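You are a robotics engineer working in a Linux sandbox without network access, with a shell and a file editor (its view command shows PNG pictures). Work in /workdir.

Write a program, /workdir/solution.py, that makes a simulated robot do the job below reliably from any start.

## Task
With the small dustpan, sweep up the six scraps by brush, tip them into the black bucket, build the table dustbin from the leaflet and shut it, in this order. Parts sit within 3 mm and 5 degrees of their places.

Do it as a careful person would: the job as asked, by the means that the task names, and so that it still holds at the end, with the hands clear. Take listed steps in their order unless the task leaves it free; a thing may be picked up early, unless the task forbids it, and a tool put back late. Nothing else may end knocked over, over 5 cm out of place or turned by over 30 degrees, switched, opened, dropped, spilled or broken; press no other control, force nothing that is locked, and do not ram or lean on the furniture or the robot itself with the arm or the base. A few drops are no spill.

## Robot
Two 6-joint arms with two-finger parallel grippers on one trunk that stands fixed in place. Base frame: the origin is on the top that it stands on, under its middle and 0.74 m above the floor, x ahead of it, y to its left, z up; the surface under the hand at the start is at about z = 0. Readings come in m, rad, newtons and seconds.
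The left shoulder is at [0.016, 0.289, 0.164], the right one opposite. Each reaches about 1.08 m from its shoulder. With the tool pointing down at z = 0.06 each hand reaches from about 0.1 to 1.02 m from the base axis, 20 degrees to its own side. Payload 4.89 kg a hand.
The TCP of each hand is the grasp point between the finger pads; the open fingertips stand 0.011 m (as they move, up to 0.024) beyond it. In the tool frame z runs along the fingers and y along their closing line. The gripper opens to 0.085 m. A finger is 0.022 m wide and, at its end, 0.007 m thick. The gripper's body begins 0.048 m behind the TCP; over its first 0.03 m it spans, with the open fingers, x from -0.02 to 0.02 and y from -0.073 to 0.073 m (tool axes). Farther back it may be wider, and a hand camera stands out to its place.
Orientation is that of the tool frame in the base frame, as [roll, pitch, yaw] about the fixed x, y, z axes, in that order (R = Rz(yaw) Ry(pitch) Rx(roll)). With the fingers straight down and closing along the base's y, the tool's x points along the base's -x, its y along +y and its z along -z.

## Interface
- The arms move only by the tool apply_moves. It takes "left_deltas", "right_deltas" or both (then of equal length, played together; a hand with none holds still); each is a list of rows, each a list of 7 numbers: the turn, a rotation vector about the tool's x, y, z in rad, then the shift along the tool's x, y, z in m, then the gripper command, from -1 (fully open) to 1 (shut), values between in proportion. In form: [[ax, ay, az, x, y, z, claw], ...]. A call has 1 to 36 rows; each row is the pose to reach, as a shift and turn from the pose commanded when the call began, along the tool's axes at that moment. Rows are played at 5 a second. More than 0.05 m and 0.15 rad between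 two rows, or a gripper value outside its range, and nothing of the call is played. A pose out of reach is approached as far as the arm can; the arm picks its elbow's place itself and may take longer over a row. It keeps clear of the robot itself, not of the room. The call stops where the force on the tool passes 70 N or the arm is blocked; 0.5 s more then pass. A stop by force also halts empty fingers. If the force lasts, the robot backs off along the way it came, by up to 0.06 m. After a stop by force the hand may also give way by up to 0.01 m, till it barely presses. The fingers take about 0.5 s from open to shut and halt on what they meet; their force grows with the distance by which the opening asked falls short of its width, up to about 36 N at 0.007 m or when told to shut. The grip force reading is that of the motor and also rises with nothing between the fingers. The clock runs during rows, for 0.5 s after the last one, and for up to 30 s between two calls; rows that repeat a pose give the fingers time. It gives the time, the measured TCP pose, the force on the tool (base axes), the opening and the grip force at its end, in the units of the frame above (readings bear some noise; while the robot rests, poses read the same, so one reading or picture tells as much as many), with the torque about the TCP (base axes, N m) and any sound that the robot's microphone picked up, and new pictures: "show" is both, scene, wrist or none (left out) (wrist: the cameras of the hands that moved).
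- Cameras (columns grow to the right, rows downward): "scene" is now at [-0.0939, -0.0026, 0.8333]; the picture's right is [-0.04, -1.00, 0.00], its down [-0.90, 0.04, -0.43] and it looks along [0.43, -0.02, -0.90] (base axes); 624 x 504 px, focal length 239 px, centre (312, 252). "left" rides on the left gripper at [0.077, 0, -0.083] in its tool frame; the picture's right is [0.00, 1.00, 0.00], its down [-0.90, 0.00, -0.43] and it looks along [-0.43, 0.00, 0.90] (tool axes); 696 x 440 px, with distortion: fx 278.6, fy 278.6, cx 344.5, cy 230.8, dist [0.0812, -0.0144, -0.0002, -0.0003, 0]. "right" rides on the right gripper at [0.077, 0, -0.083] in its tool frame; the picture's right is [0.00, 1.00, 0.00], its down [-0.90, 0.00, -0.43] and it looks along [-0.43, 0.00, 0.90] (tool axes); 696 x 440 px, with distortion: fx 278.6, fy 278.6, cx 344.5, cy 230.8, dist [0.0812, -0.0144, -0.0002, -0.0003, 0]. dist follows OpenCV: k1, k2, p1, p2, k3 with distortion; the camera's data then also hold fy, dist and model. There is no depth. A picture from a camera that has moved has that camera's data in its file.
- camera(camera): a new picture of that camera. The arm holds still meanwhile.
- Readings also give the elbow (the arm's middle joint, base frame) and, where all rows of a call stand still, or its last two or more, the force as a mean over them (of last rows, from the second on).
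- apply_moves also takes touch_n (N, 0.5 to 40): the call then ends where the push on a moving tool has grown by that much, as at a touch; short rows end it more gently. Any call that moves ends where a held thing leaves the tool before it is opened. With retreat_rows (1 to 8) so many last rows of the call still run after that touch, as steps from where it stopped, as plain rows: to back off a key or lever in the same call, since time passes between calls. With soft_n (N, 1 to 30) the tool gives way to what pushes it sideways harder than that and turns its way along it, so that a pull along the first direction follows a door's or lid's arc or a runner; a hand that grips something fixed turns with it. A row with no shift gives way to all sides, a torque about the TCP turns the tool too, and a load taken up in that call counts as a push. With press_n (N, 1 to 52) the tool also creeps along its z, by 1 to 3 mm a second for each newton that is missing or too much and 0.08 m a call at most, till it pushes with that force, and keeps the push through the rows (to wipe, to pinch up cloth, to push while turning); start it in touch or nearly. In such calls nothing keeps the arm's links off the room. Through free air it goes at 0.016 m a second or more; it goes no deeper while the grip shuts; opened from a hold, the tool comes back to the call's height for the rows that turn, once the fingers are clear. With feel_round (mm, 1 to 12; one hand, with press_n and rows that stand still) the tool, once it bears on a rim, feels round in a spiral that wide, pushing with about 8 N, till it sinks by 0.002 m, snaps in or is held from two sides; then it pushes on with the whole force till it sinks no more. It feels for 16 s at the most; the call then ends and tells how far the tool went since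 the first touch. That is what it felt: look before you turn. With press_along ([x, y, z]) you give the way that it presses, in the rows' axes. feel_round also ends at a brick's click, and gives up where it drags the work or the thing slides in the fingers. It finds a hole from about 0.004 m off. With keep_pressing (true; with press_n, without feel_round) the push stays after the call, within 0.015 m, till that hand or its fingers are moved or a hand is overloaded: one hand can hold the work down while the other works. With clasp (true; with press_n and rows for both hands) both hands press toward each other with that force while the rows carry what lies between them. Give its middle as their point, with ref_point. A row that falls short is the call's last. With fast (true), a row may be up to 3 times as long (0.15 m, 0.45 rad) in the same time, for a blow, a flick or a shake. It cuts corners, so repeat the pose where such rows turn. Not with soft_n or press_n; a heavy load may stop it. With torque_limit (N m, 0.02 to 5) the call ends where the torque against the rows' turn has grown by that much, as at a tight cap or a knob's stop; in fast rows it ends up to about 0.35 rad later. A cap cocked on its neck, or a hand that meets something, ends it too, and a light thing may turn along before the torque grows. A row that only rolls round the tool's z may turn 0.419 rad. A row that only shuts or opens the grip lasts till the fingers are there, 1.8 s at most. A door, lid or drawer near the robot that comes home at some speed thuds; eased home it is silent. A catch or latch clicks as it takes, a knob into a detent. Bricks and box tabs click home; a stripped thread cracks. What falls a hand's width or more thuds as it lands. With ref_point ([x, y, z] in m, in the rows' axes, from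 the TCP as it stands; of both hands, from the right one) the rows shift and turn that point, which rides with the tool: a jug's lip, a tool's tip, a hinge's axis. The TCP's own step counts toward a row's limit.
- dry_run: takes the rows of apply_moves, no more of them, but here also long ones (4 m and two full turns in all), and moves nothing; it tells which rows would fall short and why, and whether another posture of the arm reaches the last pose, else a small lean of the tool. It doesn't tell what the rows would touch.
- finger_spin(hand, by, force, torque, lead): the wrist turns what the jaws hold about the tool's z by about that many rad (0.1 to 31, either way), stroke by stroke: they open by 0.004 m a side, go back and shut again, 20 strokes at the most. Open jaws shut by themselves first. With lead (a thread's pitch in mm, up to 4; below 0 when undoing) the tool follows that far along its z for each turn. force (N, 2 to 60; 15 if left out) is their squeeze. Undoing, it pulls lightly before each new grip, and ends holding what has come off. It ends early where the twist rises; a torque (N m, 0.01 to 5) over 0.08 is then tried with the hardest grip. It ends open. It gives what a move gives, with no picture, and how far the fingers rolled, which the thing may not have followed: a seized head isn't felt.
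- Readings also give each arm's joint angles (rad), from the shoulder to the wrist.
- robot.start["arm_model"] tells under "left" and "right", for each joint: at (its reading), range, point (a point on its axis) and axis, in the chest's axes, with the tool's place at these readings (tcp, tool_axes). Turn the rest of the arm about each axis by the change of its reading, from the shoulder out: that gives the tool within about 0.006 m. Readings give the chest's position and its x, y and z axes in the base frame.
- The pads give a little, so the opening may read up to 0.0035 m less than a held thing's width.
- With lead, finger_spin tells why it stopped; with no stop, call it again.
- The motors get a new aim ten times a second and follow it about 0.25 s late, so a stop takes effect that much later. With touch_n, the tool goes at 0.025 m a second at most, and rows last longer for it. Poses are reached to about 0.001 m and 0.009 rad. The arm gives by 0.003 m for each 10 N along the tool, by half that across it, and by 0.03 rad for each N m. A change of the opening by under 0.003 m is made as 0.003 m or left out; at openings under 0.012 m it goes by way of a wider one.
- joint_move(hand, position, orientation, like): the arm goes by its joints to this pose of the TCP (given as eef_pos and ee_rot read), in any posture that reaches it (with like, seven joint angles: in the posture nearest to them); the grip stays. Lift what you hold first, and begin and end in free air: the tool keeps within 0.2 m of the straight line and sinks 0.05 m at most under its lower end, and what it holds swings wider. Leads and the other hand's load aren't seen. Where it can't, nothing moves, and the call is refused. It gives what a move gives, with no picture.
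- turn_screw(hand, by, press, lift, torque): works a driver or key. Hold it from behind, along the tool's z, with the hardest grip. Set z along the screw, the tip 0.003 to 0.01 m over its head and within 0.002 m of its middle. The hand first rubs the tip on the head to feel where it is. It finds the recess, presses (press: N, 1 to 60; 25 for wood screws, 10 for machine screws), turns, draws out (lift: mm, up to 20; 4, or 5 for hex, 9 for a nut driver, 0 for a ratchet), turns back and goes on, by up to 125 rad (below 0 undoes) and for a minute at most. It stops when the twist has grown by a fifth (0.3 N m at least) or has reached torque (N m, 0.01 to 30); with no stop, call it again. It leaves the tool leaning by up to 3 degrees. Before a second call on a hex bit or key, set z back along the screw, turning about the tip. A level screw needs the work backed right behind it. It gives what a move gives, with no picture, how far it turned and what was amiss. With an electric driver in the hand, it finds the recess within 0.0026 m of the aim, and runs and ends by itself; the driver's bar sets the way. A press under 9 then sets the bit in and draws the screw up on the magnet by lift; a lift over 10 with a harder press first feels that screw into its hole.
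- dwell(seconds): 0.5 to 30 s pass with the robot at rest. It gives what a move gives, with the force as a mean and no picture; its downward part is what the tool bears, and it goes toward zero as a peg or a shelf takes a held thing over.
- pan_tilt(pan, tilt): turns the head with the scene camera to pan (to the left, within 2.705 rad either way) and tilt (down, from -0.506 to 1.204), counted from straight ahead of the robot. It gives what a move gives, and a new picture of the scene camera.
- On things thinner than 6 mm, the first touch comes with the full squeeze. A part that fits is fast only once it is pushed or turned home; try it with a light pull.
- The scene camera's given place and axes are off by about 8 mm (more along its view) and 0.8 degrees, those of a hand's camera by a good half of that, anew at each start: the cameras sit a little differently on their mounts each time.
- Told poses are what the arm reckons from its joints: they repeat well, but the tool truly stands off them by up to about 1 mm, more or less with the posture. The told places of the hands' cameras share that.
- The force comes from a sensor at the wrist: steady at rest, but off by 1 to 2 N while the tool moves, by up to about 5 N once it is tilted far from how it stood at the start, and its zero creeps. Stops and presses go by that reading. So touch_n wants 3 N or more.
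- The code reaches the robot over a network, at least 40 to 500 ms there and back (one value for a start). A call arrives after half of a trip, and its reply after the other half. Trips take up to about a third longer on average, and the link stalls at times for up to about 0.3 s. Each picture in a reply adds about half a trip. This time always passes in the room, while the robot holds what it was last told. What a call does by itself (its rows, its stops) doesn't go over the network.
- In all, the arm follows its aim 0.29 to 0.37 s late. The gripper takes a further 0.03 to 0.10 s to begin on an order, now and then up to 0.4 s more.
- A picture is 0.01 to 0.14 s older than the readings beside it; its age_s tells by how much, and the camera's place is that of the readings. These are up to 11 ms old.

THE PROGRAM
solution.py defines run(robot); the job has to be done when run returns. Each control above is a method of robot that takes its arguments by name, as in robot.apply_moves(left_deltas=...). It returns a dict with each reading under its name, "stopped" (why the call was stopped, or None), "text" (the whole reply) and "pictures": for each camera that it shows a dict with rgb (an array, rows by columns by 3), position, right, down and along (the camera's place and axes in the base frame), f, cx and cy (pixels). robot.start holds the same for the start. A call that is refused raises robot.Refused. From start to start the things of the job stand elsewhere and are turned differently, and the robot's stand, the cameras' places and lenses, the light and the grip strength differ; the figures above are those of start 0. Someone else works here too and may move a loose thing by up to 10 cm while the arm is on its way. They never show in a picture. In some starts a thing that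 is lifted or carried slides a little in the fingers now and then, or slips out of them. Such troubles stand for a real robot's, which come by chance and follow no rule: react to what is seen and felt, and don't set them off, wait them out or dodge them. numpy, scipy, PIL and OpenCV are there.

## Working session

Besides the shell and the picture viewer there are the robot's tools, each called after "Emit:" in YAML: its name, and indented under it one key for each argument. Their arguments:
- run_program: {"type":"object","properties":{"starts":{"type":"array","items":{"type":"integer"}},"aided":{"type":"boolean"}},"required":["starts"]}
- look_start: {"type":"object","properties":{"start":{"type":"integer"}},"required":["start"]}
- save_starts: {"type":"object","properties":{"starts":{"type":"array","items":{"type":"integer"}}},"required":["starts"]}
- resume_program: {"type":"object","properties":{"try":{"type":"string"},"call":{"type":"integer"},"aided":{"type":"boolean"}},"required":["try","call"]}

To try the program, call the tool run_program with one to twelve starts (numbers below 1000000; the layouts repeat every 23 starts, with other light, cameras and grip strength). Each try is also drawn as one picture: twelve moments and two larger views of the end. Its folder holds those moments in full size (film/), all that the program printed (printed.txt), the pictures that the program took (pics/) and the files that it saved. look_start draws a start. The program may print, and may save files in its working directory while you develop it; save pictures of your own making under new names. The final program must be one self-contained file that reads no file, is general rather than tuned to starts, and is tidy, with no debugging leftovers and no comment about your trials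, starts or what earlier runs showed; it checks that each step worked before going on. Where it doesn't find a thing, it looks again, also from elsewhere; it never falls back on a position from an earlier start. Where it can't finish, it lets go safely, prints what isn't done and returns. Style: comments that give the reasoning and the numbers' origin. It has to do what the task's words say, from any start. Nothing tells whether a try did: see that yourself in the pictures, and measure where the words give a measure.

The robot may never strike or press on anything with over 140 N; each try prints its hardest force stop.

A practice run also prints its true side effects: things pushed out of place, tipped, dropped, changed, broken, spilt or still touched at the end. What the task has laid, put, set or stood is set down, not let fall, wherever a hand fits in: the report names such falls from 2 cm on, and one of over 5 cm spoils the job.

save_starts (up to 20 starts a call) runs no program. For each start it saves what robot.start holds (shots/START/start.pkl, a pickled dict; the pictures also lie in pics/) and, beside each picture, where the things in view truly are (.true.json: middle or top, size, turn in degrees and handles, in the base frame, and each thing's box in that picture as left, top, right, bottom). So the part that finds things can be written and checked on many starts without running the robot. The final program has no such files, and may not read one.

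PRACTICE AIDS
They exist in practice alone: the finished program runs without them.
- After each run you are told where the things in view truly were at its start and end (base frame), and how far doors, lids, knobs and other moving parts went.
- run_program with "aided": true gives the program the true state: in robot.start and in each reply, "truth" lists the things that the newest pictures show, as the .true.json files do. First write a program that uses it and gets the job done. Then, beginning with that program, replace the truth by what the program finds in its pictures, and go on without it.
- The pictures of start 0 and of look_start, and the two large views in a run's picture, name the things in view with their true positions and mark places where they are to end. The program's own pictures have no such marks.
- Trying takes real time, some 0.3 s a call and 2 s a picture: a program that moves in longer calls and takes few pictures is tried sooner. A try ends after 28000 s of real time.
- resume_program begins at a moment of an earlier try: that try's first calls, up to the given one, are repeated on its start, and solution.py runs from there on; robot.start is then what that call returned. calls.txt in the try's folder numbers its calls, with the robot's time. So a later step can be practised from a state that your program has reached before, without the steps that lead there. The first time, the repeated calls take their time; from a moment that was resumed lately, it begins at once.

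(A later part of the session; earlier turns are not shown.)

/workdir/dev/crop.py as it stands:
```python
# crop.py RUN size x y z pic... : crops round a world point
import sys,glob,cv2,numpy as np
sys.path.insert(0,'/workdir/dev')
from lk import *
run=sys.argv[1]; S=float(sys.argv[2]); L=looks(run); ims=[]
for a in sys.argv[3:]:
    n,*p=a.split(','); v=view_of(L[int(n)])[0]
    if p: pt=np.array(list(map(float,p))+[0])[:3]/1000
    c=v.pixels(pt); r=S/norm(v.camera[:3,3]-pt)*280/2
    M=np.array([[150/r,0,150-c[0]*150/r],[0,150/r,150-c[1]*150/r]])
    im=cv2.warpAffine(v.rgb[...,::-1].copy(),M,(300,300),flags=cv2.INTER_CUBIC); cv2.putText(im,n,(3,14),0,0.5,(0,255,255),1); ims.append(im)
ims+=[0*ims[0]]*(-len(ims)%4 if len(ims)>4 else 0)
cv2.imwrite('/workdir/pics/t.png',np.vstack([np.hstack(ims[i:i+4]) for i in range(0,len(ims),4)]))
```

```bash
cd /workdir; export OMP_NUM_THREADS=1; python3 dev/crop.py 056_start12 0.3 22,270,266,47 23 24 25; sed -n 1,75p src/40_shapes.py | grep -n "class \|def \|self\.[a-z_]* *[,=]" | cut -c1-170; sed -n '/^class Shape/,$p' src/40_shapes.py
```

```text
5:class Prism:
10:    def __init__(self, wide, deep, low, high, x=0, y=0, corner=0, wall=0, taper=0, frame=np.eye(4), role="solid"):
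11:        self.frame = frame @ shift(x * MM, y * MM, (low + high) / 2 * MM)
12:        self.half = np.array([wide, deep, high - low]) * MM / 2
13:        self.corner, self.wall, self.taper, self.role = corner * MM, wall * MM, taper * MM, role
15:    def outline(self, inset, step):
31:    def skin(self, step):
39:        return apply(self.frame, np.concatenate(rings))
41:    def edges(self, step):
45:        for inset, out in ((0, 1), (self.wall, -1))[:2 if self.wall else 1]:
46:            for end in (1,) if self.role == "recess" else (1, -1):
49:                free = rim + (MM * UP if self.role == "recess" else 0.7 * MM * out * normals - 0.3 * MM * end * UP)
65:def spread(length, step):
71:class Shape:
74:    def __init__(self, prisms, strokes=(), step=0.004):
class Shape:
    """A union of prisms. Strokes are further edges, as lists of corner points in mm."""

    def __init__(self, prisms, strokes=(), step=0.004):
        solids = [prism for prism in prisms if prism.role != "recess"]
        into = inverse(np.array([prism.frame for prism in solids]))
        self.axes = into[:, :3, :3].transpose(2, 1, 0).reshape(3, -1).astype("f4")
        self.origins = into[:, :3, 3].T.astype("f4")
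        self.half = np.array([prism.half for prism in solids], "f4").T
        self.corner = np.array([prism.corner for prism in solids], "f4")
        self.wall = np.array([prism.wall or 9.0 for prism in solids], "f4")
        self.slope = np.array([prism.taper / prism.half[2] / 2 for prism in solids], "f4")
        self.footprints = [prism.skin(min(2 * step, 0.012)) for prism in solids]
        rows = [prism.edges(step) for prism in prisms if prism.role != "plain"]
        for stroke in strokes:
            for a, b in itertools.pairwise(np.array(stroke, float) * MM):
                rows += [[(a + t * (b - a), (b - a) / norm(b - a), UP, 0 * UP)] for t in spread(norm(b - a), step)]
        rows = np.concatenate(rows) if rows else np.zeros((0, 4, 3))
        self.points, self.tangents, _, self.normals = rows[self.distance(rows[:, 2]) > 0].transpose(1, 0, 2)
        self.skin = np.concatenate(self.footprints)
        both = np.concatenate([self.skin, self.points])
        self.low, self.high = both.min(0), both.max(0)
        self.middle = (self.low + self.high) / 2
        self.radius = norm(both - self.middle).max() + 0.003

    def distance(self, points):
        """Signed distance of points, given in the shape's frame."""
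        local = (points.astype("f4") @ self.axes).reshape(len(points), 3, len(self.wall)) + self.origins
        x, y, z = (np.abs(local) - self.half).transpose(1, 0, 2)
        inset = self.slope * np.clip(self.half[2] - local[:, 2], 0, 2 * self.half[2])
        across = outside(x + self.corner, y + self.corner) - self.corner + inset
        return outside(np.maximum(across, -self.wall - across), z).min(1)


def outside(a, b):
    """Signed distance from the corner a <= 0, b <= 0."""
    return np.sqrt(np.maximum(a, 0) ** 2 + np.maximum(b, 0) ** 2) + np.minimum(np.maximum(a, b), 0)


def mirrored(stroke):
    return [stroke, [(-x, y, z) for x, y, z in stroke]]
```

View /workdir/pics/t.png

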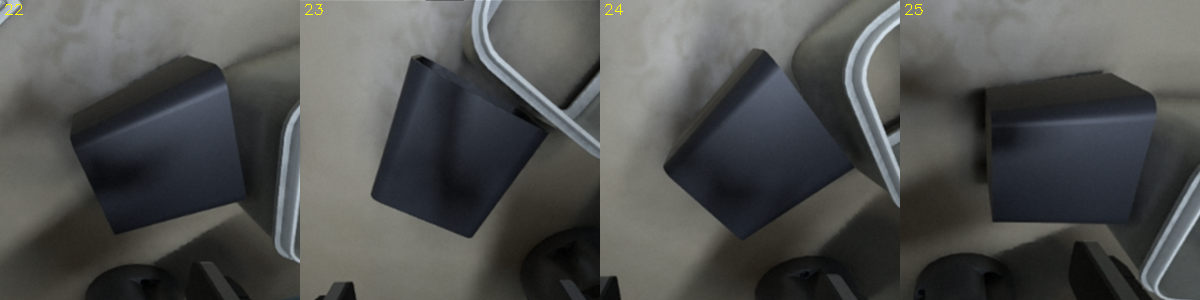

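```bash
cd /workdir && ls && wc -l src/*.py && cat dev/cfg.json && ls dev
```

```text
build.py
dev
layouts.py
lg
pics
plotlay.py
runs
shots
solution.py
src
src_048
src_055
start0
   118 src/10_geometry.py
   153 src/20_body.py
   107 src/30_rig.py
   113 src/40_shapes.py
    62 src/41_parts.py
   254 src/50_sight.py
    43 src/52_calibration.py
   215 src/54_search.py
    86 src/56_grasps.py
   218 src/60_mover.py
   183 src/62_watcher.py
   476 src/64_handler.py
   303 src/70_sweep.py
   255 src/80_build.py
    25 src/90_run.py
  2611 total
{"exp":"/workdir/dev/e_drop.py","drops":[["collar",0.17],["bucket",0.16],["hoop",0.17]]}
all.sh
ba.py
base0.py
bound.pkl
cal
cal0.pkl
cam0.py
cfg.json
col.py
crop.py
d1.py
d1b.py
d2.py
d3.py
do.py
dry1.py
dry2.py
dry3.py
e1.py
e2.py
e3.py
e4.py
e5.py
e_drop.py
e_dry.py
e_hull.py
e_jam.py
ed.py
fake.py
fitself.py
fitself2.py
fitself3.py
fl.py
h1.py
h2.py
h3.py
h4.py
h5.py
kin0.py
lib.py
litv.py
lk.py
meas.py
mem.txt
mont.py
o3
o7
out
ov.py
panv.py
panv2.py
pl.py
plot.py
pp.py
queue.json
r.sh
s1.py
s2.py
s3.py
s4.py
s5.py
scr.py
show.py
siftcal.py
sitv.py
sl.py
sl2.py
sl3.py
sl4.py
sl5.py
st.py
sv.py
t1.py
t2.py
t3.py
t4.py
t5.py
taps.py
tune.py
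tune2.py
why.py
x_a.py
x_lab.py
x_log.py
x_survey.py
```

```bash
cd /workdir && cat src/54_search.py
```

```text
# ---------------------------------------------------------------------------------------
# Searching. Pictures from several places are laid over each other in a level plane: what
# really lies at that height coincides, and all else blurs.
# ---------------------------------------------------------------------------------------

class Chart:
    """A part of the table (middle, size and cell in m) as these views show it."""

    def __init__(self, views, middle, size, cell):
        counts = [fft.next_fast_len(math.ceil(length / cell)) for length in np.broadcast_to(size, 2)]
        axes = [centre + (np.arange(count) - count // 2) * cell for centre, count in zip(middle, counts)]
        self.views, self.cell = views, cell
        self.grid = np.stack(np.meshgrid(*axes, [0.0], indexing="ij"), -1)[:, :, 0].astype("f4")
        self.spectra = {}

    def layers(self, height, bare=False):
        """For each view: the view, its tones in the plane at this height, and where they count."""
        for view in self.views:
            pixels = view.pixels(self.grid + height * UP)
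            valid = view.inside(pixels) & (sample(view.bare if bare else view.free, pixels, cv2.INTER_NEAREST) > 0)
            if valid.any():
                yield view, sample(view.tones, pixels), valid

    def spectrum(self, height):
        """The Fourier transform of the edges at this height. An edge is a complex number with
        twice its angle, so that its two sides add up while clutter cancels."""
        if height not in self.spectra:
            total, count = np.zeros(self.grid.shape[:2], "c8"), 1.0
            for _, tones, valid in self.layers(height):
                gx, gy = (cv2.Sobel(tones, -1, *order, scale=1 / 8) for order in ((0, 1), (1, 0)))
                xx, xy, yy = dot(gx, gx), dot(gx, gy), dot(gy, gy)
                total += valid * (yy - xx - 2j * xy) / (xx + yy + (1.3 * FAINT_EDGE) ** 2)
                count = count + valid
            self.spectra[height] = fft.fft2(ndimage.gaussian_filter(total / count, 0.7).astype("c8"))
        return self.spectra[height]

    def places(self, shape, rest, yaws, count):
        """The likeliest places, as (score, pose), of a shape that lies in this rest."""
        thing = Thing("", shape, rest)
        points, tangents = apply(rest, shape.points), shape.tangents @ rest[:3, :3].T
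        eyes = [(x * shape.radius, y * shape.radius, 0.45) for x, y in ((-1.5, 0), (1.5, 0), (0, -1.5), (0, 1.5))]
        weight = sum(1.0 - hidden(points, np.array(eye), [thing]) for eye in eyes)
        weight *= (np.abs(tangents[:, 2]) < 0.3) & (np.abs(shape.normals @ rest[2, :3]) < 0.08)
        level = np.rint(points[:, 2] / (2 * self.cell)).astype(int)
        levels = sorted(set(level), key=lambda k: -weight[level == k].sum())[:3]
        weight /= weight[np.isin(level, levels)].sum()
        best, best_yaw = np.full(self.grid.shape[:2], -1.0, "f4"), np.zeros(self.grid.shape[:2])
        for yaw in yaws:
            cells = np.rint(apply(turn(z=yaw), points)[:, :2] / self.cell).astype(int) % best.shape
            edge = weight * np.exp(2j * (np.arctan2(tangents[:, 1], tangents[:, 0]) + yaw))
            product = 0
            for k in levels:
                stamp = np.zeros(best.shape, "c8")
                np.add.at(stamp, tuple(cells[level == k].T), edge[level == k])
                height = round(np.average(points[level == k, 2], weights=weight[level == k] + 1e-9), 3)
                product = product + self.spectrum(height) * fft.fft2(stamp).conj()
            score = fft.ifft2(product).real
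            best_yaw[score > best] = yaw
            best = np.maximum(best, score)
        return [(best[cell], flat(*self.grid[cell][:2], best_yaw[cell]) @ rest)
                for cell in peaks(best, min(shape.radius / 2, 0.03) / self.cell)[:count]]

    def spots(self, tint, count):
        """Where patches of this tint lie, the clearest first. Glare pales a colour but keeps
        its hue, so only the direction away from grey is judged."""
        total, seen = np.zeros(self.grid.shape[:2], "f4"), 1.0
        hue = (np.array(tint) - GREY) / norm(np.array(tint) - GREY)
        for view, tones, valid in self.layers(0.02, bare=True):
            colour = tones[..., 1:] - view.table_tint - GREY
            along, off = colour @ hue, colour @ [hue[1], -hue[0]]
            total += valid * np.clip(along / norm(np.array(tint) - GREY) * 4 - 2, 0, 1) * (np.abs(off) < 0.2 * along)
            seen = seen + valid
        score = ndimage.gaussian_filter(total / seen, 0.006 / self.cell)
        return [self.grid[cell] for cell in peaks(score, 0.02 / self.cell)[:count] if score[cell] > 0.08]

    def oddness(self, things, height, where):
        """How much each cell differs in tint or grain from the surface round it (0 to 1; shade
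        changes neither). Only cells in "where" count."""
        points, scores = self.grid[::2, ::2].reshape(-1, 3), [np.full(where.shape, np.nan)]

        def mean(values, weight, sigma):
            weight = weight.astype("f4")[..., None]
            total = cv2.GaussianBlur(np.dstack([values * weight, weight]), (0, 0), sigma / self.cell)
            return total[..., :-1] / (total[..., -1:] + 1e-6)

        for view, tones, valid in self.layers(height, bare=True):
            shown = (valid & where)[::2, ::2].ravel()
            shown[shown] = ~hidden(points[shown] + (height - 0.002) * UP, view.camera[:3, 3], things)
            shown = cv2.erode(shown.reshape(where[::2, ::2].shape).astype("u1"), np.ones((3, 3)))
            valid = cv2.resize(shown, where.shape[::-1], interpolation=cv2.INTER_NEAREST) > 0
            plain = valid
            for _ in range(3):
                stain = norm(mean(tones[..., 1:] - mean(tones[..., 1:], plain, 0.018), valid, 0.002))
                plain = valid * np.where(stain < 0.04, 1, 0.01)
            grain = np.abs(mean(tones[..., :1] - mean(tones[..., :1], valid, 0.004), valid, 0.001))[..., 0]
            score = mean(np.minimum(stain / 0.12 + grain / 0.3, 1)[..., None], valid, 0.002)[..., 0]
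            scores.append(np.where(valid, score, np.nan))
        count = np.isfinite(scores).sum(0)
        median = np.take_along_axis(np.sort(scores, 0), np.maximum(count - 1, 0)[None] // 2, 0)[0]
        return np.where(count > 1, median, 0)      # one view alone is misled by whatever stands in front

    def footprints(self, things, spare):
        """The cells that lie under these things, or less than "spare" from that."""
        covered = np.zeros(self.grid.shape[:2], "u1")
        for thing in things:
            for outline in thing.shape.footprints:
                cells = (apply(thing.pose, outline) - self.grid[0, 0])[:, 1::-1] / self.cell
                cv2.fillConvexPoly(covered, cv2.convexHull(np.rint(cells).astype("i4")), 1)
        return ndimage.distance_transform_edt(covered == 0) * self.cell <= spare if covered.any() else covered > 0

    def litter(self, table, things, least):
        """Where scraps lie on the table, the clearest first, down to the least clearness given."""
        where = (np.abs(apply(inverse(table.pose), self.grid)[..., :2]) < (0.38, 0.63)).all(-1)
        where &= ~self.footprints([thing for thing in things if thing.lowest() < 0.02], 0.003)
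        where &= from_feet(self.grid) > 0.02      # the shade round them
        # A scrap is some 18 mm across: this blur leaves it at about 0.8, and a stray edge at 0.3.
        score = ndimage.gaussian_filter(self.oddness(things, 0.006, where), 0.004 / self.cell)
        return [self.grid[cell].astype(float) for cell in peaks(score, 0.008 / self.cell) if score[cell] > least]


GREY = np.array([-0.07, -0.2])      # the tint of a grey thing, counted from that of the table


def peaks(score, spacing):
    """The cells that are highest within this many cells, the highest first."""
    cells = np.argwhere((score == ndimage.maximum_filter(score, 2 * int(spacing) + 1)) & (score > 0))
    return sorted(map(tuple, cells), key=lambda cell: -score[cell])


def resting(shape, attitude):
    """The pose in which a shape lies on the table in this attitude, with its middle over the origin."""
    lowest = apply(attitude, shape.skin)[:, 2].min() if tilt_of(attitude) > 0 else 0
    return shift(*-apply(attitude, shape.middle)[:2], -lowest) @ attitude


def clip_attitudes(shape):
    """A clip can lie on either side, or on any long face of the hull round its profile."""
    corners = cv2.convexHull(np.concatenate([shape.skin, shape.points])[:, ::2].astype("f4") / MM)[:, 0]
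    corners = cv2.approxPolyDP(corners, 1.0, True)[:, 0]
    faces = [b - a for a, b in zip(corners, np.roll(corners, -1, 0)) if norm(b - a) > 9]
    return [turn(y=math.atan2(z, x)) for x, z in faces] + [turn(x=side * math.pi / 2) for side in (-1, 1)]


class Kind:
    """How to find a kind of thing: its attitudes on the table, the turn about its z after which
    it looks the same, and for the small ones the tint, counted from that of the table."""

    def __init__(self, shape, period, attitudes=(np.eye(4),), tint=None):
        self.shape, self.period, self.tint = shape, period * DEG, tint
        self.rests = [resting(shape, attitude) for attitude in attitudes]


# In the order in which they are looked for: the plainest first, which then claim their places.
KINDS = {"shell": Kind(SHELL, 180), "bucket": Kind(BUCKET, 180), "hoop": Kind(HOOP, 180), "plinth": Kind(PLINTH, 180),
         "collar": Kind(COLLAR, 360), "pan": Kind(PAN, 360), "brush": Kind(BRUSH, 180),
         "roll": Kind(ROLL, 180, tint=(-0.45, -0.11)), "pod": Kind(POD, 5, tint=(0.09, 0.64)),
         "comb": Kind(COMB, 360, clip_attitudes(COMB), (0.43, 0.72)),
         "hook": Kind(HOOK, 360, clip_attitudes(HOOK), (-0.53, -0.77)),
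         "label": Kind(LABEL, 360, clip_attitudes(LABEL), (0.8, 0.4))}


def best_views(views, point, count=6):
    """The nearest views that show a point."""
    showing = [view for view in views if view.inside(view.pixels(point), 15)
               and view.free[tuple(view.pixels(point).astype(int)[::-1])]]
    return sorted(showing, key=lambda view: norm(view.camera[:3, 3] - point))[:count]


def locate(thing, chart, others):
    """Puts a thing where it suits the chart's views best. Returns the share of its edges met there."""
    # The half-built bin is known by the last of its large parts.
    mark = [part for part in thing.group() if part is thing or part.name in ("shell", "collar")][-1]
    kind, seat, candidates, before = KINDS[mark.name], inverse(thing.pose) @ mark.pose, [], thing.pose.copy()

    def vacant(point):
        return all(norm(other.middle()[:2] - point[:2]) > min(0.4 * other.shape.radius, 0.035) for other in others)

    if kind.tint:
        for spot in [spot for spot in chart.spots(kind.tint, 8) if vacant(spot)][:1]:
            views = best_views(chart.views, spot + 0.01 * UP, 4)
            for rest, yaw in itertools.product(kind.rests, np.arange(0, kind.period - 1e-6, 30 * DEG)):
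                thing.put(flat(*spot[:2], yaw) @ rest)
                share, _ = fit(thing, views, others, (0.005, 0.005, 0, 0, 0, 0.18), rounds=1)
                candidates.append((share, thing.pose.copy()))
    else:
        # A shape that is nearly the same after half a turn is tried both ways.
        for yaws in np.arange(0, kind.period - 1e-6, 5 * DEG).reshape(-1, 36):
            places = chart.places(kind.shape, kind.rests[0] @ seat, yaws, 10)
            candidates += [(score, pose @ inverse(seat)) for score, pose in places if vacant(apply(pose, kind.shape.middle))][:4]
    fits = []
    for _, pose in sorted(candidates, key=lambda place: -place[0])[:12]:
        thing.put(pose)
        share, _ = fit(thing, best_views(chart.views, thing.middle()), others, (0.004, 0.004, 0, 0, 0, 0.1))
        fits.append((share, thing.pose.copy()))
    if not fits:
        return 0.0
    share, pose = max(fits, key=lambda entry: entry[0])
    if kind.period == math.pi:
        pose = min((pose @ turn(z=flip) for flip in FLIPS), key=lambda flipped: apart(flipped, before)[1])
    # It may lean on something; that is believed only if it suits the pictures clearly better.
    thing.put(pose)
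    leaning, _ = fit(thing, best_views(chart.views, thing.middle()), others, (0.004, 0.004, 0.003, 0.06, 0.06, 0.05), rounds=4)
    if leaning < share + 0.08 or tilt_of(thing.pose @ inverse(pose)) < 3 * DEG:
        thing.put(pose)
        leaning = share
    return leaning


def same_place(name, a, b, distance, angle):
    """Whether two poses of a kind of thing are alike, its symmetry allowed for."""
    middle, period, between = KINDS[name].shape.middle, KINDS[name].period, inverse(a) @ b
    return (norm(apply(a, middle) - apply(b, middle)) < distance
            and max(tilt_of(between), abs(wrap(yaw_of(between), period))) < angle)
```

```bash
cd /workdir && cat src/62_watcher.py
```

```text
# ---------------------------------------------------------------------------------------
# Looking.
# ---------------------------------------------------------------------------------------

# The first pictures: the camera's place, its heading and its lean from straight down (degrees).
# The hands stay above the 0.27 m of the leaflet, and the arms' low shoulders swing little.
SURVEY = {"right": [(0.30, -0.36, 0.42, 0, 10), (0.36, -0.10, 0.40, 0, 45), (0.36, -0.20, 0.42, 80, 20),
                    (0.42, -0.08, 0.42, 160, 15), (0.30, 0.05, 0.40, -80, 20), (0.22, -0.12, 0.36, 0, 5)],
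          "left": [(0.32, 0.24, 0.42, 0, 10), (0.36, 0.10, 0.40, 0, 45), (0.36, 0.20, 0.42, -80, 20),
                   (0.42, 0.12, 0.42, -160, 15), (0.32, 0.14, 0.42, 80, 25), (0.22, 0.08, 0.40, 0, 5)]}
WHOLE_TABLE = ((0.3, 0), (1.1, 1.8), 0.003)
# Shares of a thing's edges met in a picture: a right pose has 0.4 to 0.9, a wrong one up to
# 0.35 after a search, and about 0.1 where the thing is gone.
SURE, FOUND, THERE, GONE = 0.45, 0.36, 0.28, 0.14
ON_TABLE = (0.004, 0.004, 0, 0, 0, 0.07)      # the doubt about a thing that was seen from afar
ON_BIN = (0.001, 0.001, 0, 0, 0, 0.008)       # and about the bin: the arms differ by that much


def camera_pose(picture):
    pose = shift(*picture["position"])
    pose[:3, :3] = Rotation.from_matrix(np.column_stack([picture[axis] for axis in ("right", "down", "along")])).as_matrix()
    return pose


class Watcher(Mover):
    """Finds the things with the hands' cameras, and notices when one is no longer in its place."""

    def __init__(self, robot):
        super().__init__(robot)
        self.mount = {hand: inverse(self.pose(hand)) @ camera_pose(robot.start["pictures"][hand]) for hand in HANDS}
        self.mount_error = {hand: np.eye(4) for hand in HANDS}
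        self.table = None
        self.missing = []      # things that have to be looked for before they are touched
        self.inspected = []    # clips of which it is known which way up they lie

    def lose(self, thing):
        if thing not in self.missing:
            self.missing.append(thing)
        if thing in self.inspected:
            self.inspected.remove(thing)

    def named(self, name):
        return next(thing for thing in self.things if thing.name == name)

    def in_sight(self, *without):
        """The things that may hide others."""
        return self.others(self.table, *without)

    def camera_at(self, hand, x, y, z, heading, lean):
        """The tool pose that puts its camera at a place, leaning from straight down toward the heading."""
        return flat(x, y, heading, z) @ turn(y=-lean) @ DOWN @ turn(z=math.pi / 2) @ inverse(self.mount[hand])

    def look(self, hand):
        picture = self.robot.camera(camera=hand)["pictures"][hand]
        told = camera_pose(picture)
        fingers = Thing("fingers", gripper_shape(self.gap(hand)), told @ inverse(self.mount[hand]))
        body = np.concatenate([MAST, self.balls(hand)[0, :WRIST_BALLS.start], self.balls(OTHER[hand])[0, :LOAD_BALLS.start]])
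        view = View(picture, told @ self.mount_error[hand], fingers, body)
        if not self.load[hand]:
            self.review(view)
        return view

    def review(self, view):
        """Notes the loose things, or the bin, that a picture should show well and does not."""
        for thing in self.others(*self.load.values(), *self.missing):
            if (thing.loose or thing.name == "plinth") and norm(thing.middle() - view.camera[:3, 3]) < 0.4:
                pose = thing.pose.copy()
                share, count = fit(thing, [view], self.in_sight(), ON_TABLE, rounds=1)
                thing.put(pose)
                if share < GONE and count > 0.2 * max(len(part.shape.points) for part in thing.group()):
                    self.lose(thing)

    def follow_up(self, thing, views, doubt, frame=None, least=THERE):
        """Corrects a thing's pose by new pictures. Returns whether they show it near where it was."""
        pose = thing.pose.copy()
        if fit(thing, views, self.in_sight(), doubt, frame)[0] >= least:
            return True
        thing.put(pose)
        return False

    def look_at(self, point, distance, count=2, leans=(20, 35, 50)):
        """Pictures of a point, taken by the empty hands from sides as different as can be."""
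        options = []
        for hand in HANDS:
            if not self.load[hand]:
                sides = list(itertools.product(np.arange(0, 360, 20) * DEG, np.array(leans) * DEG, distance + np.array([0, 0.07, 0.15])))
                rays = np.array([(math.cos(h) * math.sin(t), math.sin(h) * math.sin(t), -math.cos(t)) for h, t, _ in sides])
                eyes = point - np.array(sides)[:, 2:] * rays
                poses = np.array([self.camera_at(hand, *eye, *side[:2]) for eye, side in zip(eyes, sides)])
                for i in np.flatnonzero(self.slack(hand, poses, FULL_GAP, self.others(*self.load.values()), TRANSIT).min(1) > 0):
                    sight = np.array([(*(point + part * (eyes[i] - point)), 0.01) for part in np.linspace(0.3, 1, 6)], "f4")
                    own = np.concatenate([MAST, figure(hand, poses[i:i + 1], FULL_GAP)[0, :WRIST_BALLS.start]])
                    blocked = hidden(sight[:1, :3] * 0.5 + point * 0.5, eyes[i], self.in_sight(*self.load.values()))[0]
                    cost = 4 * sides[i][2] + 0.8 * norm(eyes[i] - SHOULDER * MIRROR[hand]) + 2 * blocked
                    if not shaded(point[None], eyes[i], own + (0, 0, 0, 0.02))[0]:
                        options.append((cost, hand, poses[i], rays[i], sight))
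        views, taken, last = [], [], None
        for _ in range(count + 8):
            if len(views) == count or not options:
                break
            costs = [cost + 0.15 * apart(pose, self.pose(hand))[1] + 0.3 * (last == OTHER[hand])
                     - 1.5 * min([norm(ray - other) for other in taken], default=0) for cost, hand, pose, ray, _ in options]
            _, hand, pose, ray, sight = options.pop(int(np.argmin(costs)))
            try:
                self.travel(hand, pose, sight=sight)
            except Trouble:
                options = [option for option in options if option[1] != hand or apart(option[2], pose)[0] > 0.1]
                continue
            taken.append(ray)
            self.grip(hand, FULL_GAP)
            views.append(self.look(hand))
            last = hand
        return views

    def scan(self):
        """Pictures that cover the whole table."""
        spots = apply(self.table.pose, [(x, y, 0) for y in (-0.48, -0.2, 0.1, 0.42) for x in (-0.15, 0.15)])
        return [view for spot in spots for view in self.look_at(spot, 0.38, 1, (10, 25, 40))]

    def survey(self):
        """Calibrates the cameras and finds all things. Until then, the back of the table counts as taken."""
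        self.things = [Thing("unseen", Shape([Prism(400, 1600, 0, 270, x=760)]), np.eye(4))]
        for hand in HANDS:
            self.glide(hand, raised(self.pose(hand), 0.34), 1.0)
        for hand in HANDS:
            self.travel(hand, WAITING[hand], other_stays=True)
        views = []
        for hand, places in SURVEY.items():
            own = []
            for x, y, z, heading, lean in places:
                self.travel(hand, self.camera_at(hand, x, y, z, heading * DEG, lean * DEG), other_stays=True)
                own.append(self.look(hand))
            self.travel(hand, WAITING[hand], other_stays=True)
            self.mount_error[hand] = mount_error(own)
            for view in own:
                view.camera = view.camera @ self.mount_error[hand]
            views += own
        self.take_stock(Chart(views, *WHOLE_TABLE))
        return views

    def take_stock(self, chart):
        self.table = Thing("table", WALLS, chart.places(TABLE, np.eye(4), np.arange(-6, 6.1, 0.5) * DEG, 1)[0][1])
        leaflet = Thing("leaflet", LEAFLET, chart.places(LEAFLET, np.eye(4), np.arange(-15, 16) * DEG, 1)[0][1])
        self.things = [self.table, leaflet]
        for name, kind in KINDS.items():
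            for _ in range(2 if name == "roll" else 1):
                thing = Thing(name, kind.shape, shift(z=-1))
                if name == "collar":
                    thing.riders.append(open_lid())
                    thing.riders[0].move(thing.pose)
                if locate(thing, chart, self.in_sight()) < SURE:
                    self.missing.append(thing)
                self.things += thing.group()

    def find(self, thing):
        """Looks for a thing round its last known place and, failing that, all over the table."""
        for wide, least in ((False, FOUND), (True, FOUND), (True, THERE)):
            if wide:
                locate(thing, Chart(self.scan(), *WHOLE_TABLE), self.in_sight(thing))
            spot, pose = thing.middle() * (1, 1, 0), thing.pose.copy()
            views = self.look_at(spot + 0.02 * UP, 0.3, 3, (15, 30, 45))
            if views and locate(thing, Chart(views, spot[:2], 0.45, 0.003), self.in_sight(thing)) >= least:
                self.missing = [other for other in self.missing if other is not thing]
                return
            thing.put(pose)
        raise Trouble(f"the {thing.name} is nowhere to be seen")

    def inspect(self, thing):
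        """Which way up a clip lies shows only from near by and from several sides."""
        views = self.look_at(thing.middle(), 0.17, 3, (35, 50))
        pose = thing.pose.copy()
        if not views or locate(thing, Chart(views, thing.middle()[:2], 0.16, 0.002), self.in_sight(thing)) < THERE:
            thing.put(pose)
            self.lose(thing)
            raise Trouble(f"the {thing.name} is not where it was")
        self.inspected.append(thing)

    def catch_up(self):
        """Finds again whatever has gone from its place."""
        for thing in list(self.missing):
            self.find(thing)
```

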